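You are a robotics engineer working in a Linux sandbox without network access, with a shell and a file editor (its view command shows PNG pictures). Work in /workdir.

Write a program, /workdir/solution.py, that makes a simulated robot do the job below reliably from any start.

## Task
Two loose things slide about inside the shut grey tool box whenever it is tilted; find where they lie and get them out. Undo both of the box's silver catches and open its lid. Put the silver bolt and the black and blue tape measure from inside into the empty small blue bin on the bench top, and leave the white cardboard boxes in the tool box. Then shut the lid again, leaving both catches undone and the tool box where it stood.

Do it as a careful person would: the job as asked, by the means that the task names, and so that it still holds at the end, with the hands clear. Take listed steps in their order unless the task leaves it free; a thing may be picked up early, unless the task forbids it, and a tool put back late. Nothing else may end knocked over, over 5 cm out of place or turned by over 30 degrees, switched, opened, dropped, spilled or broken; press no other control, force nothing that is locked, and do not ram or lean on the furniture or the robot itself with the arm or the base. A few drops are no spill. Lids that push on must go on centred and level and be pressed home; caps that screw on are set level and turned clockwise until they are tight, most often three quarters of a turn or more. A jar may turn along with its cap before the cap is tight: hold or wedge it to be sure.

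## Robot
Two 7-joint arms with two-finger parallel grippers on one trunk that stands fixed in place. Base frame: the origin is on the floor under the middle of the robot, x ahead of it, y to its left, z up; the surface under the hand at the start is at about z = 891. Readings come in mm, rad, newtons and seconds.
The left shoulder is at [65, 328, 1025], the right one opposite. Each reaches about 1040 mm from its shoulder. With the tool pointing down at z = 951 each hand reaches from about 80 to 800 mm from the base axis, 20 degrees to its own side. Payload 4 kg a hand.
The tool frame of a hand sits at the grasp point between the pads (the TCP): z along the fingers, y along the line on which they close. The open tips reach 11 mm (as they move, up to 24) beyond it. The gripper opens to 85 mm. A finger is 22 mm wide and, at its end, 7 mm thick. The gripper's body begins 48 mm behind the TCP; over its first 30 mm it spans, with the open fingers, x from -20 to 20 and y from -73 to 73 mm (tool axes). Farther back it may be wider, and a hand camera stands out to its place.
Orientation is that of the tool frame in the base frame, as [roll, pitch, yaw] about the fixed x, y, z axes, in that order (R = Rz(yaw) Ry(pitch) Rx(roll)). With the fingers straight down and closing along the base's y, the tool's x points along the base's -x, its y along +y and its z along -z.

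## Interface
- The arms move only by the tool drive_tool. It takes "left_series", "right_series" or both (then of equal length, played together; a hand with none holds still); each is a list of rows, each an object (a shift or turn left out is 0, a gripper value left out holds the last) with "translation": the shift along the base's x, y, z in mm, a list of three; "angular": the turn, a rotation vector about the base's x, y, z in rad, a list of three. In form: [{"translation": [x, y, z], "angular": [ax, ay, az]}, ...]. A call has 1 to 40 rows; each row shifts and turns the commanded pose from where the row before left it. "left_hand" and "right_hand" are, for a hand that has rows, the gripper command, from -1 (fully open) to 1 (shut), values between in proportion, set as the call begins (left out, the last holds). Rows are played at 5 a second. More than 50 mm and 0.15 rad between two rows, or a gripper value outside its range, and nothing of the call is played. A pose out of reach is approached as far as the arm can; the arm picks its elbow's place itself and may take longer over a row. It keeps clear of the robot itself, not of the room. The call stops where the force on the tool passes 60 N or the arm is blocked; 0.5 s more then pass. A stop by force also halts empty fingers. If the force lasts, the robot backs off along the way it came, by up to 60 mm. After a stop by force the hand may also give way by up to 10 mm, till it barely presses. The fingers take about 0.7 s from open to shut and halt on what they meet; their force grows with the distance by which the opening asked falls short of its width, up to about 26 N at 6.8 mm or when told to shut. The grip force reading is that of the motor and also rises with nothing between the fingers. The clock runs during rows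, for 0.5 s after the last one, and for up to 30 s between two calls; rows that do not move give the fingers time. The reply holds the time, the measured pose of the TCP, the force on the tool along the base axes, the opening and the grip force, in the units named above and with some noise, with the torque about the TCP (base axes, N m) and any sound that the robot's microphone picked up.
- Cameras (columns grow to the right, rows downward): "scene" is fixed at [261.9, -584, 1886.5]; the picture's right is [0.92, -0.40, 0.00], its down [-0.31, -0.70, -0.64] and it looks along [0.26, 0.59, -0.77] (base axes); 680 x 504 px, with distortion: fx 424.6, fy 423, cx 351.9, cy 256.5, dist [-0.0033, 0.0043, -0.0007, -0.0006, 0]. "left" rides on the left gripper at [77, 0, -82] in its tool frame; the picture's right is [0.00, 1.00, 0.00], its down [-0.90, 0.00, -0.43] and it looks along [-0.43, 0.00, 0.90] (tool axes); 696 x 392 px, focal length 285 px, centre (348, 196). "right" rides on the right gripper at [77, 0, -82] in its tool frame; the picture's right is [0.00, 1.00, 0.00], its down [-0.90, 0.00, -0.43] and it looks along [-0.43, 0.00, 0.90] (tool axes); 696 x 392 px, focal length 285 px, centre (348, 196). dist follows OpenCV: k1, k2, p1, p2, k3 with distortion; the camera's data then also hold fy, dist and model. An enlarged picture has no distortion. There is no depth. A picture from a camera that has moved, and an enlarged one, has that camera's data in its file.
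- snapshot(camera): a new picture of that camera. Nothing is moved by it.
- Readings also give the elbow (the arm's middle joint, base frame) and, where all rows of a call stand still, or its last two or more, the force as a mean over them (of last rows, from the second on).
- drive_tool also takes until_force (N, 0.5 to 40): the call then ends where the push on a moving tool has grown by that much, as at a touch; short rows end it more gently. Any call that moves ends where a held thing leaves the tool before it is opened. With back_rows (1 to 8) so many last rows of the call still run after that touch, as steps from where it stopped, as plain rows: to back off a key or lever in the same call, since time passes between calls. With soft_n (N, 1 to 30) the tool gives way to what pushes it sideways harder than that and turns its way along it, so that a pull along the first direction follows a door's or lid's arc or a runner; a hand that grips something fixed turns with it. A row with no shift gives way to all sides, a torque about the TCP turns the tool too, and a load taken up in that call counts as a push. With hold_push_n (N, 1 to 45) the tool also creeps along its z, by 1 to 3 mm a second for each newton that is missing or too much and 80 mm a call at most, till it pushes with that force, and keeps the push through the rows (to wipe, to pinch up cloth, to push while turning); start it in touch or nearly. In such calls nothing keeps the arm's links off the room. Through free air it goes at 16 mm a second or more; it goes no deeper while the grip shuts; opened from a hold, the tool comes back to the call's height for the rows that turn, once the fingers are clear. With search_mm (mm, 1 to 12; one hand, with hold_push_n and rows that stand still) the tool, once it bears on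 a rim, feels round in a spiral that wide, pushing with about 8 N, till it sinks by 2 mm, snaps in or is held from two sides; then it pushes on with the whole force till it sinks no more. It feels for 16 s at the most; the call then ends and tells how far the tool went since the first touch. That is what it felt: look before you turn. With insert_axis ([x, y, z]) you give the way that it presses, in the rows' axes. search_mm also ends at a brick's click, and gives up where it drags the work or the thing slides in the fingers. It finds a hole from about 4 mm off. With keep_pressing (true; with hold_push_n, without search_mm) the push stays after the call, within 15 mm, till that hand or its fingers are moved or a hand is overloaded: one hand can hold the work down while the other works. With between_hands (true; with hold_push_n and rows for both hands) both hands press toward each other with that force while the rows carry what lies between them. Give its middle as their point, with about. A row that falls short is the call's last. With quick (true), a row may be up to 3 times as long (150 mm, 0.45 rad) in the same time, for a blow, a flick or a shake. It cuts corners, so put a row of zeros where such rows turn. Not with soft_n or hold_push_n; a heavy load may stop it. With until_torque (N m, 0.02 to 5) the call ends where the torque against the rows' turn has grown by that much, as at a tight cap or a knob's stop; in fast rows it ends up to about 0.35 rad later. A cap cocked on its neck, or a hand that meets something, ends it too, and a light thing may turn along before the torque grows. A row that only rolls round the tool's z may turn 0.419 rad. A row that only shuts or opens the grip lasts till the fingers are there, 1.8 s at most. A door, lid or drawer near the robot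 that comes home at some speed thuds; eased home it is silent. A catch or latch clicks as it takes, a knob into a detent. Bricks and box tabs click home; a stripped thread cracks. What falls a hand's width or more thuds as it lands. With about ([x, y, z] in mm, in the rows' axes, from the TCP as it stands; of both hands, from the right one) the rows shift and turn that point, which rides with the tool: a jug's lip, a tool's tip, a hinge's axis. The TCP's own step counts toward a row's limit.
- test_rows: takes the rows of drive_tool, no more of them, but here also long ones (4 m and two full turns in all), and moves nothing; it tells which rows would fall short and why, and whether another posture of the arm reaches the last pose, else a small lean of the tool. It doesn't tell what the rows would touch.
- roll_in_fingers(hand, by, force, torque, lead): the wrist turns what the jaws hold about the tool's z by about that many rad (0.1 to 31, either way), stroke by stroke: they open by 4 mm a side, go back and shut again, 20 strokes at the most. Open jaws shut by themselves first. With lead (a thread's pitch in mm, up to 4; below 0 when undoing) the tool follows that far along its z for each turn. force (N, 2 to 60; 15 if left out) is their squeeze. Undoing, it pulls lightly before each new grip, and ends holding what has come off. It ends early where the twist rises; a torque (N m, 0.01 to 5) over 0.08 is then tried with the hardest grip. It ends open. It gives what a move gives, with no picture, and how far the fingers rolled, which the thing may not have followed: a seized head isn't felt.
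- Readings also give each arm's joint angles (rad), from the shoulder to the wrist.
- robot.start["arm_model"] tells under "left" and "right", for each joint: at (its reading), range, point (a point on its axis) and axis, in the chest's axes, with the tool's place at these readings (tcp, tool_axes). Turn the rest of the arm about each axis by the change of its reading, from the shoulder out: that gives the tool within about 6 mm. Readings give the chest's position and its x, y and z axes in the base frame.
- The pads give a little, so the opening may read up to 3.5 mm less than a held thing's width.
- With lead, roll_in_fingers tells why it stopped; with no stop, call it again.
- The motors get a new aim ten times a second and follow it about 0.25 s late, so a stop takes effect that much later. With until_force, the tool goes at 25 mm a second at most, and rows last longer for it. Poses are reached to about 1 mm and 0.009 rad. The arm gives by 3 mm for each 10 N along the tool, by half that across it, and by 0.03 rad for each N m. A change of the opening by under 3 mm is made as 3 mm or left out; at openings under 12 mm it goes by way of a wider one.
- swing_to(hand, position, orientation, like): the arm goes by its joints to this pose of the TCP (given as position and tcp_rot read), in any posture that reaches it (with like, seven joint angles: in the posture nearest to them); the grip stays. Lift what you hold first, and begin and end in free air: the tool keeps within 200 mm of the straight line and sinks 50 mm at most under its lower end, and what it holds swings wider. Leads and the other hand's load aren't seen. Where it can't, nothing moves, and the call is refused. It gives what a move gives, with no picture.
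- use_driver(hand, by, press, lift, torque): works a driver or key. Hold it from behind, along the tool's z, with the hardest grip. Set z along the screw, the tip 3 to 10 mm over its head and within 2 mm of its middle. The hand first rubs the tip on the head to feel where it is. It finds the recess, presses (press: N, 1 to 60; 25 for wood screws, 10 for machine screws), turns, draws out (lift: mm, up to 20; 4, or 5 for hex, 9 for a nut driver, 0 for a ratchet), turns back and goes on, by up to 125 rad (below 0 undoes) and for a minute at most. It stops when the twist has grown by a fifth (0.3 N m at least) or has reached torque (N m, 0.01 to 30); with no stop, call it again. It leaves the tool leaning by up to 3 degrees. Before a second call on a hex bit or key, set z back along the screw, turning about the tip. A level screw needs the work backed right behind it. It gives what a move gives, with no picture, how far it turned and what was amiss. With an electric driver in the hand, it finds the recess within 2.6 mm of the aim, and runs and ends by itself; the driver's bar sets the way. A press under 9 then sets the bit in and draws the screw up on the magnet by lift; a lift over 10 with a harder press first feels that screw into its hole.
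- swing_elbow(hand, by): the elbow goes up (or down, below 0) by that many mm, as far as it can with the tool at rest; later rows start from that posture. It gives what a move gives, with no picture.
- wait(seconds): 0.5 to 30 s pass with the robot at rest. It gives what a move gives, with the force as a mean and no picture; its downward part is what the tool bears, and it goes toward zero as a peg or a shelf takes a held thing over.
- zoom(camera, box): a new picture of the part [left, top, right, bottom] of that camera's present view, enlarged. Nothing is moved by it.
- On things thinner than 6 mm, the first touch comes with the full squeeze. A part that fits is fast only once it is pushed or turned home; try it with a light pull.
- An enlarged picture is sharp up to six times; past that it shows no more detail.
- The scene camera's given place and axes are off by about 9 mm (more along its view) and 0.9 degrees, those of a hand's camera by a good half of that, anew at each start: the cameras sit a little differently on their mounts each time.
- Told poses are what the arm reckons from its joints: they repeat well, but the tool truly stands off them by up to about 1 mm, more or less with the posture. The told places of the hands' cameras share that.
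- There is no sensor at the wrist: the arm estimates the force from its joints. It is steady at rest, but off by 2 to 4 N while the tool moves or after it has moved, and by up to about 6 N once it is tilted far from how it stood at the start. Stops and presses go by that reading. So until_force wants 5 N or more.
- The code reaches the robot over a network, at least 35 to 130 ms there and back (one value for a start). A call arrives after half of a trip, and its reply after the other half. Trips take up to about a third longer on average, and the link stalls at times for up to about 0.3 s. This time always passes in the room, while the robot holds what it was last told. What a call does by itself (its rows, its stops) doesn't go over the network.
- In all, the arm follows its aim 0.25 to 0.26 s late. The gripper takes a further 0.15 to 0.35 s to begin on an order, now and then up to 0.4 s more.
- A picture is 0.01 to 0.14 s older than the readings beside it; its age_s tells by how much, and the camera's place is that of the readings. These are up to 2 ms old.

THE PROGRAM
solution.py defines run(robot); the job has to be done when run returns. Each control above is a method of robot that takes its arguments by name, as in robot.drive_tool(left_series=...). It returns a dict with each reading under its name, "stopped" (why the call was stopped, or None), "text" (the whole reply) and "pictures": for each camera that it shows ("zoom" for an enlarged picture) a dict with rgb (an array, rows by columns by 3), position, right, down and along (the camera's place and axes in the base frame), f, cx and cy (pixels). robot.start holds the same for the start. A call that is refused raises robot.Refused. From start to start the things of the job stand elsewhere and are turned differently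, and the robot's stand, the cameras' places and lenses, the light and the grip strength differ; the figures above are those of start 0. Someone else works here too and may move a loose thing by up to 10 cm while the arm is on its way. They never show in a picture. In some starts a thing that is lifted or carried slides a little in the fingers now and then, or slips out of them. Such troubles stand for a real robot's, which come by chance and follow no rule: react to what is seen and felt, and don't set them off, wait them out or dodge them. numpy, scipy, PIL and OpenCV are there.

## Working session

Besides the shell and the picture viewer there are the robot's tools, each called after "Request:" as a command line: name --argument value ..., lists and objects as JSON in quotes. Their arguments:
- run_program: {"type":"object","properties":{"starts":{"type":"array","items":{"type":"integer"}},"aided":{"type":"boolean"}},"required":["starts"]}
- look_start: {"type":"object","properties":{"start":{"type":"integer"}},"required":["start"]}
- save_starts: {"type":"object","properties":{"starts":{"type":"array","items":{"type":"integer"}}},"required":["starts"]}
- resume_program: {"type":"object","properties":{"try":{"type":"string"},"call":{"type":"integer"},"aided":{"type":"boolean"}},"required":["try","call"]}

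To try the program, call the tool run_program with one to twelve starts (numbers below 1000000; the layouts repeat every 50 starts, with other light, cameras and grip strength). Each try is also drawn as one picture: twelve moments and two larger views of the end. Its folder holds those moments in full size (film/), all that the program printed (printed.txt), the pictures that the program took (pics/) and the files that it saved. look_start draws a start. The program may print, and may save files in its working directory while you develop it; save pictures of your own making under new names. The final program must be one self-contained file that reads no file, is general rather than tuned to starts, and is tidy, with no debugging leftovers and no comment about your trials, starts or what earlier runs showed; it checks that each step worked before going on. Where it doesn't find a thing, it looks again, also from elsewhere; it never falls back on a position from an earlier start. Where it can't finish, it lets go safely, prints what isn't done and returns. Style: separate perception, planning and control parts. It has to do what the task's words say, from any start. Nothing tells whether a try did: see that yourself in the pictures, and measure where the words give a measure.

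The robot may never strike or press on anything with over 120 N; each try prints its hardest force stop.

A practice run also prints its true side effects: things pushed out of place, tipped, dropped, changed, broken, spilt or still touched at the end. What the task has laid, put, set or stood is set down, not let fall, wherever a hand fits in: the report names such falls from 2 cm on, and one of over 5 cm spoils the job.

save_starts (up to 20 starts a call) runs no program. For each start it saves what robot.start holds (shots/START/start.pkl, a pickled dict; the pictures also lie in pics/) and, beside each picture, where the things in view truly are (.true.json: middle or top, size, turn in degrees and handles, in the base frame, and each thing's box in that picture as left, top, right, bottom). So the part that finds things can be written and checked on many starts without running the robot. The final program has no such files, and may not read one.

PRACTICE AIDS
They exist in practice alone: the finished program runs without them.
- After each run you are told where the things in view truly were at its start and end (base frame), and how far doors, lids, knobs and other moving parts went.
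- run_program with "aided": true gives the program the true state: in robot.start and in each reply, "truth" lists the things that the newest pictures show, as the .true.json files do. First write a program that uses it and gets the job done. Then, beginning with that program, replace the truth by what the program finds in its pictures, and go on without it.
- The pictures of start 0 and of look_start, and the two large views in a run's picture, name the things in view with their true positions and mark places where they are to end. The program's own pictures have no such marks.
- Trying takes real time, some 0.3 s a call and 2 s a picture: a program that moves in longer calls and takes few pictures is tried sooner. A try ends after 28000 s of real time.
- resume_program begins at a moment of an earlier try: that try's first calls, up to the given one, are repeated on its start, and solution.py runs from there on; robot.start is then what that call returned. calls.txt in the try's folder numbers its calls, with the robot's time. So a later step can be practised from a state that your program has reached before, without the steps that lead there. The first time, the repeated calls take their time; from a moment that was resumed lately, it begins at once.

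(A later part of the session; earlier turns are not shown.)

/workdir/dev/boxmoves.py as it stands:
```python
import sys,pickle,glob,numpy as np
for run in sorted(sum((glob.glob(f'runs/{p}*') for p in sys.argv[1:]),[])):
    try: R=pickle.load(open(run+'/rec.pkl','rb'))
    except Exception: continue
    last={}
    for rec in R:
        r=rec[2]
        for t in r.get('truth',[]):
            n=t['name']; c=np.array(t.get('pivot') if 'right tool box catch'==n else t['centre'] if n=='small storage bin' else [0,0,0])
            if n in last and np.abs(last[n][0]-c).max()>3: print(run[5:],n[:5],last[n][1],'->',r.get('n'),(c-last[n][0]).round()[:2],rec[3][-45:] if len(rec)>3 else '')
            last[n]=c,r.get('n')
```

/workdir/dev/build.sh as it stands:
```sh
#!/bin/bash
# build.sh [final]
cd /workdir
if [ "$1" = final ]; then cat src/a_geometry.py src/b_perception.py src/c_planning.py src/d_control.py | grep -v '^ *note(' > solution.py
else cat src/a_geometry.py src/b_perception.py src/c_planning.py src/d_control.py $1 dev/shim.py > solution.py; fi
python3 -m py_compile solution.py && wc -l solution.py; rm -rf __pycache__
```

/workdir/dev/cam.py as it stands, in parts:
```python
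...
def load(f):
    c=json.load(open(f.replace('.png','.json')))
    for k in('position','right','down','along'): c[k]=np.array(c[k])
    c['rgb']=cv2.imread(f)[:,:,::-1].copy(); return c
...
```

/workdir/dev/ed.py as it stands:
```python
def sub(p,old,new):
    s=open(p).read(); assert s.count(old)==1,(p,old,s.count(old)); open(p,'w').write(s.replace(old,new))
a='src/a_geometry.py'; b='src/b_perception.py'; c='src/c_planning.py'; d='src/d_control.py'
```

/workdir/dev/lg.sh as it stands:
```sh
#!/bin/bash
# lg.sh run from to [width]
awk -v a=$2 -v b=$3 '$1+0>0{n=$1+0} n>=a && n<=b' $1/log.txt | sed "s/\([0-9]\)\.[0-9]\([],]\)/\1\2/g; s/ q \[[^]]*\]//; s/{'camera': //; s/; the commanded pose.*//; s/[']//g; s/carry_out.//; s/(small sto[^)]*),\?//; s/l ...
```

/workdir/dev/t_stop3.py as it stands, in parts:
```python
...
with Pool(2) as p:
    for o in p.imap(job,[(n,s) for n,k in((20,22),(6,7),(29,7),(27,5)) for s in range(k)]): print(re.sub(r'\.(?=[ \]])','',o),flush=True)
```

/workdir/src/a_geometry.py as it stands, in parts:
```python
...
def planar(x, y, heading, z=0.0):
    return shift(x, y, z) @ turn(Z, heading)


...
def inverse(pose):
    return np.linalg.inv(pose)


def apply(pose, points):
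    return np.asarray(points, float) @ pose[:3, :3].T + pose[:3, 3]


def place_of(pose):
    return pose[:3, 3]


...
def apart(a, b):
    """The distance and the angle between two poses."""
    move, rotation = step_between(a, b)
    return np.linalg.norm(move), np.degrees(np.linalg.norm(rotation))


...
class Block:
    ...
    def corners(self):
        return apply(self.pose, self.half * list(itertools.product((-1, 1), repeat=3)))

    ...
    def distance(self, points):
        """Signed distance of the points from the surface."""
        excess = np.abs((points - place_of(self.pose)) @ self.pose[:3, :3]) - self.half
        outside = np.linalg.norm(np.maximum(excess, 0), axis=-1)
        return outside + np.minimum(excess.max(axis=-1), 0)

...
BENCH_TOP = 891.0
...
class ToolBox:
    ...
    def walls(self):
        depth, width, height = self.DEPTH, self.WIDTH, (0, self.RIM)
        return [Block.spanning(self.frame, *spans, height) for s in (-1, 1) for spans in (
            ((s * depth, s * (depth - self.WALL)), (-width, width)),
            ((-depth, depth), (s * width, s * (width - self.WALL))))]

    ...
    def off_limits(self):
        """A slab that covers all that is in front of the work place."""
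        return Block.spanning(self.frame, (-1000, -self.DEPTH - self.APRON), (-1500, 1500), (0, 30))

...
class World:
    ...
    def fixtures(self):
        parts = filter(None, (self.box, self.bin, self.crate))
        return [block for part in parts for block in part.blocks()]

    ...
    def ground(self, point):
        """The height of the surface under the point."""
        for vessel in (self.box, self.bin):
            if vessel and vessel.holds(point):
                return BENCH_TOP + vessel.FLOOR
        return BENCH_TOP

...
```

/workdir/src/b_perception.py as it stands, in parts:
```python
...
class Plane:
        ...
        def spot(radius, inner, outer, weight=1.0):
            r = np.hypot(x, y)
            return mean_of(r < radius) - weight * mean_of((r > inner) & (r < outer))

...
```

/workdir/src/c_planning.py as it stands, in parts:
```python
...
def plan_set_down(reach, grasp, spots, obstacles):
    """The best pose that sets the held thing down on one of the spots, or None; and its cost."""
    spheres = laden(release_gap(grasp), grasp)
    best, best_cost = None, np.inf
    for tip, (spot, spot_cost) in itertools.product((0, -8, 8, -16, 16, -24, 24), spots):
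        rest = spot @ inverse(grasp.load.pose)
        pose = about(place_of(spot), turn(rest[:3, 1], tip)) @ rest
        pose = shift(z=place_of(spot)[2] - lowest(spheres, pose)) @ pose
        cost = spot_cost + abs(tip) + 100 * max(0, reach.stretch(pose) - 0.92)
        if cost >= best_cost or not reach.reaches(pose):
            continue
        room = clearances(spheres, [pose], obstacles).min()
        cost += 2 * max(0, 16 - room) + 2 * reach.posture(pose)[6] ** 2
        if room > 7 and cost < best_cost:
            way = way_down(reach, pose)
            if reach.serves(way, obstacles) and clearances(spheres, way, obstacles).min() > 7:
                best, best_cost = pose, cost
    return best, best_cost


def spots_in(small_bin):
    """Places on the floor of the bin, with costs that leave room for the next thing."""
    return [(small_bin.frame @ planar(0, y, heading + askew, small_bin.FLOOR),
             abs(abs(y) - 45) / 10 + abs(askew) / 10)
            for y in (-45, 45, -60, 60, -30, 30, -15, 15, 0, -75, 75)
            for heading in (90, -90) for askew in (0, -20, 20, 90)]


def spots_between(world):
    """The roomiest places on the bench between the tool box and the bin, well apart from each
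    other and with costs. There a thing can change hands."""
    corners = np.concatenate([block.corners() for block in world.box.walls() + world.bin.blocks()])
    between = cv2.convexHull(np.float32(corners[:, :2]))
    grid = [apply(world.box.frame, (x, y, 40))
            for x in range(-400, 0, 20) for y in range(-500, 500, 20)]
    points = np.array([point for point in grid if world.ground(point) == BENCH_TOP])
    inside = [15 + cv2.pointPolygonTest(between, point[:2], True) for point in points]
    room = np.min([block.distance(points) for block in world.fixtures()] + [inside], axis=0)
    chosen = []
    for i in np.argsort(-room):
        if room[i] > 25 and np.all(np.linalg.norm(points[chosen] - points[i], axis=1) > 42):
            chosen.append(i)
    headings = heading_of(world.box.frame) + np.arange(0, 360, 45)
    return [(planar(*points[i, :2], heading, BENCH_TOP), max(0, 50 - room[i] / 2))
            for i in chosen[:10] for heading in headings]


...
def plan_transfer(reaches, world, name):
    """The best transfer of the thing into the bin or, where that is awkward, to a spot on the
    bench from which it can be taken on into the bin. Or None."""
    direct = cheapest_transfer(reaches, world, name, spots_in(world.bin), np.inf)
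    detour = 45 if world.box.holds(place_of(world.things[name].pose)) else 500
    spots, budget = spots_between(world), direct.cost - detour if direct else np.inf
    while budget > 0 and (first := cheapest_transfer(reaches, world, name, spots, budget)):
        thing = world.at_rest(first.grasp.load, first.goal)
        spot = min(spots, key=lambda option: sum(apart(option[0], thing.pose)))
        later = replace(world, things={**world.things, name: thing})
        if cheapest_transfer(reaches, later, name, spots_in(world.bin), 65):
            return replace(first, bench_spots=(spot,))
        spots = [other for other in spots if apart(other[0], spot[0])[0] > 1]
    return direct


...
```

```bash
cd /workdir && export OMP_NUM_THREADS=1 OPENBLAS_NUM_THREADS=1 && cat > /tmp/e.py <<'E'
exec(open('dev/ed.py').read())
sub(c,'''        rest = spot @ inverse(grasp.load.pose)
''','''        if spot_cost + abs(tip) >= best_cost:
            continue
        rest = spot @ inverse(grasp.load.pose)
''')
sub(c,'''    return [(small_bin.frame @ planar(0, y, heading + askew, small_bin.FLOOR),
             abs(abs(y) - 45) / 10 + abs(askew) / 10)
            for y in (-45, 45, -60, 60, -30, 30, -15, 15, 0, -75, 75)
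''','''    return [(small_bin.frame @ planar(x, y, heading + askew, small_bin.FLOOR),
             abs(x) / 2 + abs(abs(y) - 45) / 10 + abs(askew) / 10)
            for x in (0, -30, 30) for y in (-45, 45, -60, 60, -30, 30, -15, 15, 0, -75, 75)
''')
sub(c,'spots_in(world.bin), 65):','spots_in(world.bin), 70):')
sub(c,'''        spots = [other for other in spots if apart(other[0], spot[0])[0] > 1]
''','''        spots = [other for other in spots if other is not spot]
''')
E
python3 /tmp/e.py && sed -i 's/for n,k in((20,22),(6,7),(29,7),(27,5)) for s in range(k)/for n,k in((20,0),) for s in (0,10,16,19,22,25,28,31,34,37,15,24,27,30)/' dev/t_stop3.py && timeout 575 python3 dev/t_stop3.py
```

```text
20   L c6 t20 bench[-200 -200] > R c5 t20 | L c6 t20 bench[-200 -200] > R c7 t20 18s
20 bin[-137 -482]  L c6 t20 bench[-160 -260] > R c11 t40 | L c6 t20 bench[-160 -260] > R c17 t22 22s
20 bin[-143 -411] FAIL L c11 t10 bench[-180 -200] > R c17 t31 | L dragP t0 [-29 -41] > L dragP t0 [50 -4] > L dragP t0 [-48  13] > L dragP t0 [ 48 -13] > L dragP t0 [-48  13] 65s
20 bin[-173 -474]  L c6 t20 bench[-180 -240] > R c8 t30 | L c6 t20 bench[-180 -240] > R c17 t22 42s
20 bin[-206 -498]  L c6 t20 bench[-200 -260] > R c7 t20 | L c6 t20 bench[-200 -260] > R c9 t30 18s
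20 bin[-210 -343]  L c6 t20 | L c6 t20 7s
20 bin[-165 -440]  L c6 t20 bench[-180 -220] > R c11 t40 | L c6 t20 bench[-180 -220] > R c9 t30 24s
20 bin[-183 -517]  L c6 t20 bench[-160 -280] > R c7 t20 | L c6 t20 bench[-160 -280] > R c17 t22 19s
20 bin[-128 -383] FAIL L c11 t10 bench[-180 -180] > R c22 t31 | L dragP t0 [-29 -41] > L dragP t0 [50 -4] > L dragP t0 [-48  13] > L dragP t0 [ 48 -13] > L dragP t0 [-48  13] 56s
20 bin[-210 -495]  L c6 t20 bench[-200 -240] > R c7 t20 | L c6 t20 bench[-200 -240] > R c9 t30 17s
20 tape[-19  30]  L c11 t10 bench[-200 -200] > R c3 t10 | L c8 t30 bench[-200 -200] > R c8 t30 16s
20 tape[-21  28]  L c11 t10 bench[-200 -200] > R c3 t10 | L c9 t30 bench[-200 -200] > R c8 t30 16s
20 tape[-69  41]  R c47 t30 | L c34 t20 bench[-200 -200] > R c5 t10 16s
20 tape[-43  18]  L c11 t10 bench[-200 -200] > R c3 t10 | L c25 t20 NOWAY bench[-200 -200] > R c18 t22 18s
```

```bash
cd /workdir && export OMP_NUM_THREADS=1 OPENBLAS_NUM_THREADS=1 && cat > /tmp/e.py <<'E'
exec(open('dev/ed.py').read())
s=open(c).read()
i=s.index('    corners = np.concatenate([block.corners() for block in world.box.walls()'); j=s.index('    chosen = []')
s=s[:i]+'''    ends = sorted([0, apply(inverse(world.box.frame), place_of(world.bin.frame))[1]])
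    grid = [apply(world.box.frame, (x, y, 40)) for x in range(-400, 0, 20)
            for y in range(-500, 500, 20) if ends[0] <= y <= ends[1]]
    points = np.array([point for point in grid if world.ground(point) == BENCH_TOP])
    blocks = world.fixtures() + [world.box.off_limits()]
    room = np.min([block.distance(points) for block in blocks], axis=0)
'''+s[j:]
s=s.replace('if room[i] > 25 and','if room[i] > 50 and')
open(c,'w').write(s)
E
python3 /tmp/e.py && sed -i 's/for n,k in((20,0),) for s in (0,10,16,19,22,25,28,31,34,37,15,24,27,30)/for n,ss in((20,(0,10,16,19,22,28,34,37,15,2,5,30)),(6,(0,1,3,6)),(29,(0,1,2,4))) for s in ss/' dev/t_stop3.py && timeout 575 python3 dev/t_stop3.py
```

```text
20   L c1 t0 bench[-200    0] > R c5 t10 | L c1 t0 bench[-200    0] > R c8 t20 18s
20 bin[-137 -482]  L c1 t0 bench[-200    0] > R c17 t31 | L c1 t0 bench[-200    0] > R c12 t14 63s
20 bin[-143 -411]  L c1 t0 bench[-200    0] > R c8 t20 | L c1 t0 bench[-200    0] > R c8 t20 20s
20 bin[-173 -474]  L c1 t0 bench[-200    0] > R c8 t20 | L c6 t20 bench[-160 -260] > R c27 t28 195s
20 bin[-206 -498]  L c1 t0 bench[-200    0] > R c8 t20 | L c1 t0 bench[-200    0] > R c8 t20 18s
20 bin[-165 -440]  L c1 t0 bench[-200    0] > R c8 t20 | L c1 t0 bench[-200    0] > R c8 t20 18s
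20 bin[-128 -383]  L c1 t0 bench[-200    0] > R c8 t20 | L c1 t0 bench[-200    0] > R c8 t20 19s
20 bin[-210 -495]  L c1 t0 bench[-200    0] > R c8 t20 | L c1 t0 bench[-200    0] > R c8 t20 17s
20 tape[-19  30]  L c1 t0 bench[-200    0] > R c5 t10 | L c1 t0 bench[-200    0] > R c8 t20 17s
20 bolt[-67 -33]  L c48 t10 bench[-200    0] > R c5 t10 | L c1 t0 bench[-200    0] > R c8 t20 25s
20 bolt[28 -0]  L c29 t14 bench[-200    0] > R c5 t10 | L c1 t0 bench[-200    0] > R c8 t20 18s
20 tape[-43  18]  L c1 t0 bench[-200    0] > R c5 t10 | L c25 t20 NOWAY bench[-200    0] > R c8 t20 15s
6   L c2 t0 bench[-200 -260] > R c3 t0 | R c10 t30 13s
6 bin[-130 -575]  L c2 t0 bench[-200 -260] > R c3 t0 | R c10 t30 12s
6 tape[ 44 -11]  L c58 t10 bench[-180 -300] > R c2 t0 | R c22 t20 20s
6 tape[-66  28]  L c2 t0 bench[-200 -260] > R c3 t0 | L c35 t20 bench[-200 -260] > R c2 t0 16s
29   L c3 t0 bench[-200 -260] > R c3 t0 | R c10 t40 12s
29 bin[-124 -665]  L c3 t0 bench[-180 -280] > R c3 t0 | R c10 t40 10s
29 bolt[-57 -86]  L c46 t10 bench[-200 -260] > R c3 t0 | R c10 t40 18s
29 bin[-216 -646]  L c7 t20 | R c20 t31 7s
```

```bash
cd /workdir && export OMP_NUM_THREADS=1 OPENBLAS_NUM_THREADS=1 && cat > /tmp/e.py <<'E'
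exec(open('dev/ed.py').read())
sub(c,'''    blocks = world.fixtures() + [world.box.off_limits()]
    room = np.min([block.distance(points) for block in blocks], axis=0)
''','''    from_edge = world.box.off_limits().distance(points)
    room = np.min([block.distance(points) for block in world.fixtures()] + [0.7 * from_edge], 0)
''')
E
python3 /tmp/e.py && sed -i 's/(0,10,16,19,22,28,34,37,15,2,5,30)/(0,10,16,22,28,34,37,15,2,5,30)/' dev/t_stop3.py && timeout 575 python3 dev/t_stop3.py; sed -n '/^def spots_between/,/^def places_to/p' src/c_planning.py
```

```text
20   L c1 t0 bench[-180    0] > R c4 t10 | L c1 t0 bench[-180    0] > R c10 t30 16s
20 bin[-137 -482]  L c6 t20 bench[-180 -240] > R c11 t40 | L c3 t10 bench[-180    0] > R c12 t14 38s
20 bin[-143 -411]  L c1 t0 bench[-180    0] > R c12 t40 | L c1 t0 bench[-180    0] > R c10 t30 20s
20 bin[-206 -498]  L c1 t0 bench[-180    0] > R c9 t30 | L c6 t20 bench[-180 -260] > R c17 t22 16s
20 bin[-165 -440]  L c1 t0 bench[-180    0] > R c12 t40 | L c1 t0 bench[-180    0] > R c10 t30 18s
20 bin[-128 -383]  L c1 t0 bench[-180    0] > R c12 t40 | L c1 t0 bench[-180    0] > R c10 t30 19s
20 bin[-210 -495]  L c1 t0 bench[-180    0] > R c9 t30 | L c1 t0 bench[-180    0] > R c6 t20 17s
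20 tape[-19  30]  L c1 t0 bench[-180    0] > R c4 t10 | L c1 t0 bench[-180    0] > R c10 t30 15s
20 bolt[-67 -33]  L c48 t10 bench[-200  -40] > R c5 t10 | L c1 t0 bench[-180    0] > R c10 t30 22s
20 bolt[28 -0]  L c29 t14 bench[-180    0] > R c4 t10 | L c1 t0 bench[-180    0] > R c10 t30 17s
20 tape[-43  18]  L c1 t0 bench[-180    0] > R c4 t10 | L c25 t20 NOWAY bench[-180    0] > R c15 t10 16s
6   L c2 t0 bench[-160 -280] > R c2 t0 | R c10 t30 13s
6 bin[-130 -575]  L c2 t0 bench[-160 -280] > R c2 t0 | R c10 t30 13s
6 tape[ 44 -11]  L c58 t10 bench[-140 -320] > R c1 t0 | R c22 t20 20s
6 tape[-66  28]  L c2 t0 bench[-160 -280] > R c2 t0 | L c35 t20 bench[-160 -280] > R c2 t0 16s
29   L c3 t0 bench[-140 -320] > R c2 t0 | R c10 t40 11s
29 bin[-124 -665]  L c3 t0 bench[-140 -300] > R c3 t0 | R c10 t40 10s
29 bolt[-57 -86]  L c46 t10 bench[-160 -280] > R c3 t0 | R c10 t40 17s
29 bin[-216 -646]  L c7 t20 | R c20 t31 6s
def spots_between(world):
    """The roomiest places on the bench between the tool box and the bin, well apart from each
    other and with costs. There a thing can change hands."""
    ends = sorted([0, apply(inverse(world.box.frame), place_of(world.bin.frame))[1]])
    grid = [apply(world.box.frame, (x, y, 40)) for x in range(-400, 0, 20)
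            for y in range(-500, 500, 20) if ends[0] <= y <= ends[1]]
    points = np.array([point for point in grid if world.ground(point) == BENCH_TOP])
    from_edge = world.box.off_limits().distance(points)
    room = np.min([block.distance(points) for block in world.fixtures()] + [0.7 * from_edge], 0)
    chosen = []
    for i in np.argsort(-room):
        if room[i] > 50 and np.all(np.linalg.norm(points[chosen] - points[i], axis=1) > 42):
            chosen.append(i)
    headings = heading_of(world.box.frame) + np.arange(0, 360, 45)
    return [(planar(*points[i, :2], heading, BENCH_TOP), max(0, 50 - room[i] / 2))
            for i in chosen[:10] for heading in headings]


def places_to_search(world, last):
```

```bash
cd /workdir && dev/build.sh && cat dev/sum.py
```

```text
2068 solution.py
# one line per try: oddities in the logs
import glob,re,sys,numpy as np
for run in sorted(sum([glob.glob(f'runs/{p}*') for p in sys.argv[1:]],[])):
    prev=None; o=[]; last={}; first={}; fmax=0; el=0
    for l in open(run+'/log.txt'):
        for n,p in re.findall(r"\('(bolt|tape meas|small sto)', \[(.*?)\]",l): last[n]=np.array(eval(p)); first.setdefault(n,last[n])
        if 'leant' in l or 'thud' in l or 'REFUSED' in l: o.append(l.split()[0]+':'+l[l.rfind('['):][:90].strip())
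        if 'travel/unwind/swing' in l: o.append('unwind')
        el+='raise_elbow' in l
        m=re.match(r'(\d+) (\S+) ([lr]) t \S+ \[(.*?)\] F \[(.*?)\] gap (\S+) (\S+)',l)
        if not m: continue
        cur=(m[1],m[2],m[3],np.array(eval(m[4])),np.array(eval(m[5])),float(m[6])); fmax=max(fmax,np.linalg.norm(cur[4]))
        if prev and prev[1].endswith('pick_up/follow') and cur[1].endswith('pick_up/set_gap'): o.append(f"{cur[2]}{cur[5]}/{(cur[3]-prev[3])[2]:.1f}")
        prev=cur
    print(run[5:],'Fmax',round(fmax),'elb',el,'bin moved',round(np.linalg.norm(last['small sto']-first['small sto'])),[round(np.linalg.norm((last[k]-last['small sto'])[:2])) for k in ('bolt','tape meas') if k in last],*o)
```

Request:
run_program --starts '[720,820,870,920,970,756,806,729,779]' --aided true

```text
start 720: the program ran to its end; ended at 475 s after 214 calls; force stops 0; side effects: none; picture: runs/038_start720/film.png
truly, at the start (base frame, mm): left tool box catch middle [477.0, 208.0, 1009.0], turned to 0.0 degrees (shut 0.0, open 80.0); right tool box catch middle [632.0, 52.0, 1009.0], turned to 0.0 degrees (shut 0.0, open 80.0); tool box lid middle [635.0, 210.0, 1057.0], turned to -0.0 degrees (shut 0.0, open 105.0); small storage bin middle [789.0, -242.0, 966.0], turned -128.0 degrees; tool box middle [639.0, 215.0, 954.0], turned -45.0 degrees
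truly, at the end (base frame, mm): left tool box catch middle [466.0, 198.0, 979.0], turned to 80.0 degrees (shut 0.0, open 80.0); right tool box catch middle [621.0, 42.0, 979.0], turned to 80.0 degrees (shut 0.0, open 80.0); tool box lid middle [634.0, 210.0, 1057.0], turned to -0.0 degrees (shut 0.0, open 105.0); bolt middle [766.0, -223.0, 904.0], turned 142.0 degrees; small storage bin middle [789.0, -242.0, 966.0], turned -128.0 degrees; tape measure middle [828.0, -272.0, 928.0], turned -39.0 degrees
truly, parts that move: left tool box catch turns from 0 (shut) to 80 (open) degrees: 0 at the start, 0 to 80 on the way, 80 at the end; right tool box catch turns from 0 (shut) to 80 (open) degrees: 0 at the start, 0 to 80 on the way, 80 at the end; tool box lid turns from 0 (shut) to 105 (open) degrees: -0 at the start, -0 to 105 on the way, -0 at the end
All steps are done. The tool box stands 2 mm and 0 degrees from where it stood.

start 820: the program ran to its end; ended at 449 s after 201 calls; force stops 0; side effects: none; picture: runs/038_start820/film.png
truly, at the start (base frame, mm): left tool box catch middle [477.0, 208.0, 1009.0], turned to 0.0 degrees (shut 0.0, open 80.0); right tool box catch middle [632.0, 52.0, 1009.0], turned to 0.0 degrees (shut 0.0, open 80.0); tool box lid middle [635.0, 210.0, 1057.0], turned to -0.0 degrees (shut 0.0, open 105.0); small storage bin middle [789.0, -242.0, 966.0], turned -128.0 degrees; tool box middle [639.0, 215.0, 954.0], turned -45.0 degrees
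truly, at the end (base frame, mm): left tool box catch middle [467.0, 197.0, 979.0], turned to 80.0 degrees (shut 0.0, open 80.0); right tool box catch middle [623.0, 41.0, 980.0], turned to 76.6 degrees (shut 0.0, open 80.0); tool box lid middle [636.0, 210.0, 1057.0], turned to -0.0 degrees (shut 0.0, open 105.0); bolt middle [759.0, -216.0, 904.0], turned -38.0 degrees; small storage bin middle [789.0, -242.0, 966.0], turned -128.0 degrees; tape measure middle [827.0, -269.0, 928.0], turned 142.0 degrees
truly, parts that move: left tool box catch turns from 0 (shut) to 80 (open) degrees: 0 at the start, 0 to 80 on the way, 80 at the end; right tool box catch turns from 0 (shut) to 80 (open) degrees: 0 at the start, 0 to 76.6 on the way, 76.6 at the end; tool box lid turns from 0 (shut) to 105 (open) degrees: -0 at the start, -0 to 105 on the way, -0 at the end
All steps are done. The tool box stands 6 mm and 0 degrees from where it stood.

start 870: the program ran to its end; ended at 458 s after 202 calls; force stops 0; side effects: none; picture: runs/038_start870/film.png
truly, at the start (base frame, mm): left tool box catch middle [477.0, 208.0, 1009.0], turned to 0.0 degrees (shut 0.0, open 80.0); right tool box catch middle [632.0, 52.0, 1009.0], turned to 0.0 degrees (shut 0.0, open 80.0); tool box lid middle [635.0, 210.0, 1057.0], turned to -0.0 degrees (shut 0.0, open 105.0); small storage bin middle [789.0, -242.0, 966.0], turned -128.0 degrees; tool box middle [639.0, 215.0, 954.0], turned -45.0 degrees
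truly, at the end (base frame, mm): left tool box catch middle [466.0, 197.0, 979.0], turned to 80.0 degrees (shut 0.0, open 80.0); right tool box catch middle [622.0, 42.0, 979.0], turned to 80.0 degrees (shut 0.0, open 80.0); tool box lid middle [635.0, 210.0, 1057.0], turned to -0.0 degrees (shut 0.0, open 105.0); bolt middle [750.0, -212.0, 904.0], turned 142.0 degrees; small storage bin middle [789.0, -242.0, 966.0], turned -128.0 degrees; tape measure middle [815.0, -260.0, 928.0], turned 142.0 degrees
truly, parts that move: left tool box catch turns from 0 (shut) to 80 (open) degrees: 0 at the start, 0 to 80 on the way, 80 at the end; right tool box catch turns from 0 (shut) to 80 (open) degrees: 0 at the start, 0 to 80 on the way, 80 at the end; tool box lid turns from 0 (shut) to 105 (open) degrees: -0 at the start, -0 to 105 on the way, -0 at the end
All steps are done. The tool box stands 2 mm and 0 degrees from where it stood.

start 920: the program ran to its end; ended at 536 s after 243 calls; force stops 0; side effects: none; picture: runs/038_start920/film.png
truly, at the start (base frame, mm): left tool box catch middle [477.0, 208.0, 1009.0], turned to 0.0 degrees (shut 0.0, open 80.0); right tool box catch middle [632.0, 52.0, 1009.0], turned to 0.0 degrees (shut 0.0, open 80.0); tool box lid middle [635.0, 210.0, 1057.0], turned to -0.0 degrees (shut 0.0, open 105.0); small storage bin middle [789.0, -242.0, 966.0], turned -128.0 degrees; tool box middle [639.0, 215.0, 954.0], turned -45.0 degrees
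truly, at the end (base frame, mm): left tool box catch middle [467.0, 197.0, 979.0], turned to 80.0 degrees (shut 0.0, open 80.0); right tool box catch middle [622.0, 42.0, 979.0], turned to 79.4 degrees (shut 0.0, open 80.0); tool box lid middle [636.0, 210.0, 1057.0], turned to -0.0 degrees (shut 0.0, open 105.0); bolt middle [768.0, -223.0, 904.0], turned -39.0 degrees; small storage bin middle [791.0, -239.0, 966.0], turned -128.0 degrees; tape measure middle [838.0, -278.0, 928.0], turned 142.0 degrees
truly, parts that move: left tool box catch turns from 0 (shut) to 80 (open) degrees: 0 at the start, 0 to 80 on the way, 80 at the end; right tool box catch turns from 0 (shut) to 80 (open) degrees: 0 at the start, 0 to 79.4 on the way, 79.4 at the end; tool box lid turns from 0 (shut) to 105 (open) degrees: -0 at the start, -0 to 105 on the way, -0 at the end
While trying to put the bolt into the bin: the bolt slipped out of the fingers.
While trying to put the tape measure into the bin: the tape measure slipped out of the fingers.
All steps are done. The tool box stands 0 mm and 0 degrees from where it stood.

start 970: the program ran to its end; ended at 451 s after 202 calls; force stops 0; side effects: none; picture: runs/038_start970/film.png
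truly, at the start (base frame, mm): left tool box catch middle [477.0, 208.0, 1009.0], turned to 0.0 degrees (shut 0.0, open 80.0); right tool box catch middle [632.0, 52.0, 1009.0], turned to 0.0 degrees (shut 0.0, open 80.0); tool box lid middle [635.0, 210.0, 1057.0], turned to -0.0 degrees (shut 0.0, open 105.0); small storage bin middle [789.0, -242.0, 966.0], turned -128.0 degrees; tool box middle [639.0, 215.0, 954.0], turned -45.0 degrees
truly, at the end (base frame, mm): left tool box catch middle [467.0, 197.0, 979.0], turned to 80.0 degrees (shut 0.0, open 80.0); right tool box catch middle [622.0, 42.0, 979.0], turned to 80.0 degrees (shut 0.0, open 80.0); tool box lid middle [635.0, 210.0, 1057.0], turned to -0.0 degrees (shut 0.0, open 105.0); bolt middle [766.0, -223.0, 904.0], turned -39.0 degrees; small storage bin middle [789.0, -242.0, 966.0], turned -128.0 degrees; tape measure middle [837.0, -275.0, 928.0], turned 142.0 degrees
truly, parts that move: left tool box catch turns from 0 (shut) to 80 (open) degrees: 0 at the start, 0 to 80 on the way, 80 at the end; right tool box catch turns from 0 (shut) to 80 (open) degrees: 0 at the start, 0 to 80 on the way, 80 at the end; tool box lid turns from 0 (shut) to 105 (open) degrees: -0 at the start, -0 to 105 on the way, -0 at the end
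All steps are done. The tool box stands 2 mm and 0 degrees from where it stood.

start 756: the program ran to its end; ended at 403 s after 177 calls; force stops 0; side effects: none; picture: runs/038_start756/film.png
truly, at the start (base frame, mm): left tool box catch middle [534.0, 260.0, 1009.0], turned to 0.0 degrees (shut 0.0, open 80.0); right tool box catch middle [534.0, 40.0, 1009.0], turned to 0.0 degrees (shut 0.0, open 80.0); tool box lid middle [648.0, 150.0, 1057.0], turned to -0.0 degrees (shut 0.0, open 105.0); small storage bin middle [478.0, -420.0, 966.0], turned 6.0 degrees; tool box middle [653.0, 150.0, 954.0], turned -90.0 degrees
truly, at the end (base frame, mm): left tool box catch middle [519.0, 260.0, 979.0], turned to 80.0 degrees (shut 0.0, open 80.0); right tool box catch middle [519.0, 40.0, 979.0], turned to 80.0 degrees (shut 0.0, open 80.0); tool box lid middle [647.0, 150.0, 1057.0], turned to -0.0 degrees (shut 0.0, open 105.0); bolt middle [469.0, -372.0, 904.0], turned -66.0 degrees; small storage bin middle [478.0, -420.0, 966.0], turned 6.0 degrees; tape measure middle [484.0, -462.0, 928.0], turned 96.0 degrees
truly, parts that move: left tool box catch turns from 0 (shut) to 80 (open) degrees: 0 at the start, 0 to 80 on the way, 80 at the end; right tool box catch turns from 0 (shut) to 80 (open) degrees: 0 at the start, 0 to 80 on the way, 80 at the end; tool box lid turns from 0 (shut) to 105 (open) degrees: -0 at the start, -0 to 105 on the way, -0 at the end
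All steps are done. The tool box stands 3 mm and 0 degrees from where it stood.

start 806: the program ran to its end; ended at 396 s after 176 calls; force stops 0; side effects: none; picture: runs/038_start806/film.png
truly, at the start (base frame, mm): left tool box catch middle [534.0, 260.0, 1009.0], turned to 0.0 degrees (shut 0.0, open 80.0); right tool box catch middle [534.0, 40.0, 1009.0], turned to 0.0 degrees (shut 0.0, open 80.0); tool box lid middle [648.0, 150.0, 1057.0], turned to -0.0 degrees (shut 0.0, open 105.0); small storage bin middle [478.0, -420.0, 966.0], turned 6.0 degrees; tool box middle [653.0, 150.0, 954.0], turned -90.0 degrees
truly, at the end (base frame, mm): left tool box catch middle [518.0, 258.0, 979.0], turned to 80.0 degrees (shut 0.0, open 80.0); right tool box catch middle [519.0, 38.0, 979.0], turned to 80.0 degrees (shut 0.0, open 80.0); tool box lid middle [647.0, 149.0, 1057.0], turned to -0.0 degrees (shut 0.0, open 105.0); bolt middle [472.0, -369.0, 904.0], turned -65.0 degrees; small storage bin middle [478.0, -420.0, 966.0], turned 6.0 degrees; tape measure middle [483.0, -462.0, 928.0], turned 96.0 degrees
truly, parts that move: left tool box catch turns from 0 (shut) to 80 (open) degrees: 0 at the start, 0 to 80 on the way, 80 at the end; right tool box catch turns from 0 (shut) to 80 (open) degrees: 0 at the start, 0 to 80 on the way, 80 at the end; tool box lid turns from 0 (shut) to 105 (open) degrees: -0 at the start, -0 to 105 on the way, -0 at the end
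All steps are done. The tool box stands 1 mm and 0 degrees from where it stood.

start 729: the program ran to its end; ended at 375 s after 174 calls; force stops 0; side effects: none; picture: runs/038_start729/film.png
truly, at the start (base frame, mm): left tool box catch middle [534.0, 310.0, 1009.0], turned to 0.0 degrees (shut 0.0, open 80.0); right tool box catch middle [534.0, 90.0, 1009.0], turned to 0.0 degrees (shut 0.0, open 80.0); tool box lid middle [648.0, 200.0, 1057.0], turned to -0.0 degrees (shut 0.0, open 105.0); small storage bin middle [474.0, -432.0, 966.0], turned -175.0 degrees; tool box middle [653.0, 200.0, 954.0], turned -90.0 degrees
truly, at the end (base frame, mm): left tool box catch middle [519.0, 311.0, 979.0], turned to 80.0 degrees (shut 0.0, open 80.0); right tool box catch middle [518.0, 91.0, 979.0], turned to 80.0 degrees (shut 0.0, open 80.0); tool box lid middle [647.0, 201.0, 1057.0], turned to -0.0 degrees (shut 0.0, open 105.0); bolt middle [469.0, -388.0, 904.0], turned -66.0 degrees; small storage bin middle [474.0, -432.0, 966.0], turned -175.0 degrees; tape measure middle [479.0, -476.0, 928.0], turned 94.0 degrees
truly, parts that move: left tool box catch turns from 0 (shut) to 80 (open) degrees: 0 at the start, 0 to 80 on the way, 80 at the end; right tool box catch turns from 0 (shut) to 80 (open) degrees: 0 at the start, 0 to 80 on the way, 80 at the end; tool box lid turns from 0 (shut) to 105 (open) degrees: -0 at the start, -0 to 105 on the way, -0 at the end
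All steps are done. The tool box stands 1 mm and 1 degrees from where it stood.

start 779: the program ran to its end; ended at 381 s after 175 calls; force stops 0; side effects: none; picture: runs/038_start779/film.png
truly, at the start (base frame, mm): left tool box catch middle [534.0, 310.0, 1009.0], turned to 0.0 degrees (shut 0.0, open 80.0); right tool box catch middle [534.0, 90.0, 1009.0], turned to 0.0 degrees (shut 0.0, open 80.0); tool box lid middle [648.0, 200.0, 1057.0], turned to -0.0 degrees (shut 0.0, open 105.0); small storage bin middle [474.0, -432.0, 966.0], turned -175.0 degrees; tool box middle [653.0, 200.0, 954.0], turned -90.0 degrees
truly, at the end (base frame, mm): left tool box catch middle [519.0, 310.0, 979.0], turned to 80.0 degrees (shut 0.0, open 80.0); right tool box catch middle [519.0, 90.0, 979.0], turned to 80.0 degrees (shut 0.0, open 80.0); tool box lid middle [647.0, 200.0, 1057.0], turned to -0.0 degrees (shut 0.0, open 105.0); bolt middle [466.0, -380.0, 904.0], turned -67.0 degrees; small storage bin middle [474.0, -432.0, 966.0], turned -175.0 degrees; tape measure middle [479.0, -475.0, 928.0], turned 95.0 degrees
truly, parts that move: left tool box catch turns from 0 (shut) to 80 (open) degrees: 0 at the start, 0 to 80 on the way, 80 at the end; right tool box catch turns from 0 (shut) to 80 (open) degrees: 0 at the start, 0 to 80 on the way, 80 at the end; tool box lid turns from 0 (shut) to 105 (open) degrees: -0 at the start, -0 to 105 on the way, -0 at the end
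All steps are done. The tool box stands 1 mm and 1 degrees from where it stood.
```

```bash
cd /workdir && python3 dev/sum.py 038 | cut -c1-260; python3 dev/boxmoves.py 038 | cut -c1-220 | head -30; dev/lg.sh runs/038_start920 70 215 150 | grep -v "test_rows\|drift\|unwind\|look_from" | cut -c1-150 | head -90
```

```text
038_start720 Fmax 10 elb 0 bin moved 0 [30, 49] l9.5/0.2 r9.5/0.0 l32.0/0.4 r32.0/0.8
038_start729 Fmax 7 elb 0 bin moved 0 [44, 44] l9.6/0.3 r9.6/0.3 r32.0/0.4
038_start756 Fmax 8 elb 0 bin moved 0 [49, 42] l9.5/-0.1 r9.5/0.2 r32.0/1.2
038_start779 Fmax 7 elb 0 bin moved 0 [53, 43] l9.5/0.2 r9.5/0.3 r31.9/1.1
038_start806 Fmax 9 elb 0 bin moved 0 [51, 42] l9.7/0.1 r9.7/0.3 r32.1/0.5
038_start820 Fmax 11 elb 0 bin moved 0 [40, 47] l9.6/0.3 r9.6/0.2 l31.9/0.3 r31.9/0.6
038_start870 Fmax 5 elb 0 bin moved 0 [49, 32] l9.7/0.0 r9.7/0.3 l31.9/0.0 r31.9/0.5
038_start920 Fmax 7 elb 0 bin moved 4 [28, 61] l9.6/0.2 l9.6/0.3 r9.6/0.7 l31.9/0.3 r31.9/0.6 r31.9/0.2
038_start970 Fmax 9 elb 0 bin moved 0 [30, 58] l9.7/0.3 r9.7/0.0 l31.9/0.2 r31.9/0.2
70 move/pick_up/set_gap l t 139.5 [637, 215, 1084] F [0, -1, -0] gap 41.9 0.1 
72 move/pick_up/TRAVEL l t 141.6 [673, 175, 1124] F [1, -0, -0] gap 41.9 0.0 
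74 move/pick_up/TRAVEL l t 149.1 [673, 175, 994] F [0, 0, -0] gap 41.9 0.0 
75 move/pick_up/PIC left} [(bolt, [672, 177, 904], -45, 0),  (tape meas, [607, 241, 928], -45, 1)]
bolt 0.83 [674. 175. 895.]
76 move/pick_up/follow l t 153.1 [673, 175, 920] F [0, -0, 1] gap 41.9 0.0 
77 move/pick_up/set_gap l t 155.0 [673, 175, 920] F [0, -0, 1] gap 9.6 25.9 
78 move/pick_up/follow l t 156.9 [673, 175, 1081] F [1, 0, -1] gap 0.0 21.7 [stopped in row 7 (left hand): the held thing left the tool
79 let_go/release/set_gap l t 158.0 [673, 175, 1081] F [2, 0, -1] gap 26.0 0.1 
track ToolBox 0.98 [637.9 210] 44.9 105.1
tape 0.83 [608. 241. 895.]
tape 0.44 [612. 240. 895.]
bolt 1.12 [669. 171. 895.]
bolt 1.24 [668. 173. 895.]
88 move/pick_up/set_gap l t 189.5 [647, 219, 1085] F [1, -1, -0] gap 41.9 0.0 
90 move/pick_up/TRAVEL l t 191.2 [657, 196, 1127] F [0, 0, -0] gap 41.9 0.1 
91 move/pick_up/TRAVEL l t 197.2 [657, 196, 993] F [0, -1, 0] gap 41.9 0.0 
92 move/pick_up/PIC left} [(bolt, [668, 172, 904], -69, 0),  (tape meas, [607, 241, 928], -45, 1)]
bolt 1.22 [668. 173. 895.]
93 move/pick_up/follow l t 201.3 [668, 172, 923] F [0, -0, 2] gap 41.9 0.1 
94 move/pick_up/set_gap l t 203.2 [668, 172, 924] F [0, -0, 2] gap 9.6 25.8 
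95 move/pick_up/follow l t 207.4 [529, 69, 1131] F [1, -0, -1] gap 9.6 25.7 
97 move/set_down/hover/TRAVEL l t 210.8 [522, 69, 1131] F [1, 0, -1] gap 9.6 25.8 
98 move/set_down/hover/TRAVEL l t 213.3 [522, 70, 1087] F [1, 0, 0] gap 9.6 25.8 
99 move/set_down/follow l t 221.0 [522, 70, 919] F [2, -0, 5] gap 9.6 26.3 
100 move/set_down/release/set_gap l t 222.6 [522, 70, 919] F [2, -0, 0] gap 25.7 0.0 
track Bin 0.98 [ 788.8 -240] 52.3 0
bolt 0.98 [521.  73. 891.]
bolt 1.0 [522.  71. 891.]
115 move/pick_up/set_gap r t 258.6 [491, 99, 1084] F [-1, -0, -0] gap 42.5 0.1 
117 move/pick_up/TRAVEL r t 260.3 [509, 70, 1127] F [-1, -0, -0] gap 42.5 0.2 
118 move/pick_up/TRAVEL r t 266.4 [509, 70, 991] F [-0, 0, 1] gap 42.5 0.1 
119 move/pick_up/PIC right} [(bolt, [524, 71, 900], -1, 0),  (tape meas, [607, 241, 928], -45, 1)]
bolt 1.07 [523.  73. 891.]
120 move/pick_up/follow r t 270.5 [522, 70, 918] F [-0, 1, 1] gap 42.5 0.1 
121 move/pick_up/set_gap r t 271.8 [521, 70, 918] F [0, 0, 0] gap 9.6 25.4 
122 move/pick_up/follow r t 273.4 [508, 70, 992] F [-0, 1, -0] gap 9.6 25.9 
124 move/set_down/hover/TRAVEL r t 278.2 [764, -222, 1133] F [-0, -0, -0] gap 9.6 25.7 
125 move/set_down/hover/TRAVEL r t 280.7 [765, -222, 1089] F [-1, -0, 0] gap 9.6 25.7 
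126 move/set_down/PIC right} [(bolt, [770, -224, 1071], -38, 12),  (tape meas, [607, 241, 928], -45, 1)]
track Bin 0.98 [ 788.5 -240] 52.4 0
127 move/set_down/follow r t 288.4 [764, -222, 922] F [-0, -0, 4] gap 9.6 25.7 
128 move/set_down/release/set_gap r t 289.8 [764, -222, 920] F [-0, -0, 3] gap 25.7 0.0 
track Bin 0.98 [ 790.6 -238. ] 51.9 0
bolt 1.41 [ 767. -221.  895.]
track ToolBox 0.98 [638.  210] 44.9 105.2
tape 0.83 [606. 240. 895.]
tape 0.45 [611. 241. 895.]
tape 0.8 [606. 240. 895.]
tape 0.46 [604. 240. 895.]
146 move/pick_up/set_gap l t 332.6 [567, 277, 1110] F [0, -1, 0] gap 64.5 0.0 
148 move/pick_up/TRAVEL l t 334.5 [605, 239, 1121] F [0, 0, -1] gap 64.5 0.0 
149 move/pick_up/TRAVEL l t 339.6 [605, 239, 1011] F [1, 0, 0] gap 64.5 0.0 
150 move/pick_up/PIC left} [(bolt, [768, -223, 904], -39, 0),  (tape meas, [607, 241, 928], -45, 1)]
tape 0.75 [605. 242. 895.]
tape 0.49 [602. 245. 895.]
151 move/pick_up/follow l t 343.7 [606, 239, 936] F [1, -1, 2] gap 64.5 0.1 
152 move/pick_up/set_gap l t 345.1 [606, 239, 936] F [0, -1, 2] gap 31.9 25.5 
153 move/pick_up/follow l t 348.9 [481, 115, 1144] F [0, 1, -2] gap 31.9 26.1 
155 move/set_down/hover/TRAVEL l t 352.1 [509, 83, 1122] F [1, 0, -1] gap 31.9 26.2 
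157 move/set_down/hover/TRAVEL l t 355.2 [509, 82, 1100] F [0, -0, -2] gap 31.9 26.0 
158 move/set_down/follow l t 362.8 [509, 82, 932] F [1, -0, -2] gap 31.9 26.0 ["stopped in row 8 (left hand): the force on the tool changed by as much
159 move/set_down/release/set_gap l t 364.2 [509, 82, 933] F [1, 0, 0] gap 48.4 0.0 
track Bin 0.98 [ 790.8 -237] 51.9 0
tape 0.84 [508.  84. 891.]
tape 0.4 [510.  80. 891.]
tape 0.7 [508.  82. 891.]
tape 0.46 [518.  82. 891.]
175 move/pick_up/set_gap r t 404.4 [548, 22, 1100] F [0, 0, 1] gap 64.5 0.1 
177 move/pick_up/TRAVEL r t 406.5 [511, 54, 1122] F [-0, 0, -0] gap 64.5 0.1 
178 move/pick_up/TRAVEL r t 412.0 [511, 55, 1004] F [-0, 0, 1] gap 64.5 0.1 
179 move/pick_up/PIC right} [ (tape meas, [510, 82, 924], -90, 1)]
tape 0.72 [510.  84. 891.]
tape 0.45 [509.  79. 891.]
180 move/pick_up/follow r t 416.0 [508, 80, 934] F [0, 1, 1] gap 64.5 0.1 
181 move/pick_up/set_gap r t 417.4 [508, 80, 934] F [0, 1, 1] gap 31.9 25.4 
182 move/pick_up/follow r t 418.9 [508, 81, 1005] F [0, 0, 1] gap 0.0 21.2 [stopped in row 4 (right hand): the held thing left the tool
183 let_go/release/set_gap r t 420.3 [508, 81, 1004] F [0, 0, 1] gap 48.4 0.0 
track Bin 0.99 [ 792.4 -236] 51.9 0
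tape 0.76 [519. 104. 891.]
tape 0.44 [523. 102. 891.]
tape 0.73 [517. 102. 891.]
tape 0.49 [531. 102. 891.]
tape 0.74 [519. 104. 891.]
tape 0.38 [521. 102. 891.]
199 move/pick_up/set_gap r t 446.2 [521, 48, 1106] F [0, 2, 1] gap 64.5 0.1 
201 move/pick_up/TRAVEL r t 447.7 [519, 77, 1122] F [0, -0, 1] gap 63.9 0.0 
202 move/pick_up/TRAVEL r t 453.2 [519, 77, 1005] F [-0, 1, 1] gap 63.9 0.0 
203 move/pick_up/PIC right} [ (tape meas, [520, 102, 924], -87, 1)]
tape 0.73 [520. 104. 891.]
```

```bash
cd /workdir && export OMP_NUM_THREADS=1 OPENBLAS_NUM_THREADS=1 && cat > /tmp/e.py <<'E'
exec(open('dev/ed.py').read())
sub(c,'''    """The roomiest places on the bench between the tool box and the bin, well apart from each
    other and with costs. There a thing can change hands."""''','''    """Places on the bench between the tool box and the bin where a thing can change hands, with
    costs. They are the roomiest ones, and those farthest from the front of the work place."""''')
sub(c,'''    from_edge = world.box.off_limits().distance(points)
    room = np.min([block.distance(points) for block in world.fixtures()] + [0.7 * from_edge], 0)
''','''    room = np.min([block.distance(points) for block in world.fixtures()], axis=0)
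    room = np.minimum(room, 0.7 * world.box.off_limits().distance(points))
''')
E
python3 /tmp/e.py && timeout 560 python3 dev/t_plan.py | tr '#' '\n' | grep -c "c[0-9]"; dev/build.sh final; awk 'length>100' solution.py | wc -l; grep -n "note(\|truth\|open(\|pickle" solution.py; python3 -m pyflakes solution.py 2>&1 | head; md5sum solution.py; cp solution.py old/solution_039.py; cp -r src old/src_039
```

```text
50
2021 solution.py
0
1819:    def is_open(self):
python3.13: No module named pyflakes
799f55aa8073eeb80d59f4fa0bbb88e7  solution.py
```

```bash
cd /workdir && export OMP_NUM_THREADS=1 OPENBLAS_NUM_THREADS=1 && timeout 560 python3 dev/t_plan.py | tr '#' '\n' | grep "FAIL\|NOWAY\|STUCK\|bench\|drag\|NONE"; ls runs | sed 's/.*start//' | sort -n | uniq | tail -25 | tr '\n' ' '
```

```text
 6  L c2 t0 bench[-160. -280.] > R c2 t0 | R c10 t30 13s 
 20  L c1 t0 bench[-180.    0.] > R c4 t10 | L c1 t0 bench[-180.    0.] > R c10 t30 15s 
 29  L c3 t0 bench[-140. -320.] > R c2 t0 | R c10 t40 10s 
687 688 689 690 700 701 702 703 704 705 706 707 708 709 720 727 729 756 770 779 806 820 870 920 970 
```

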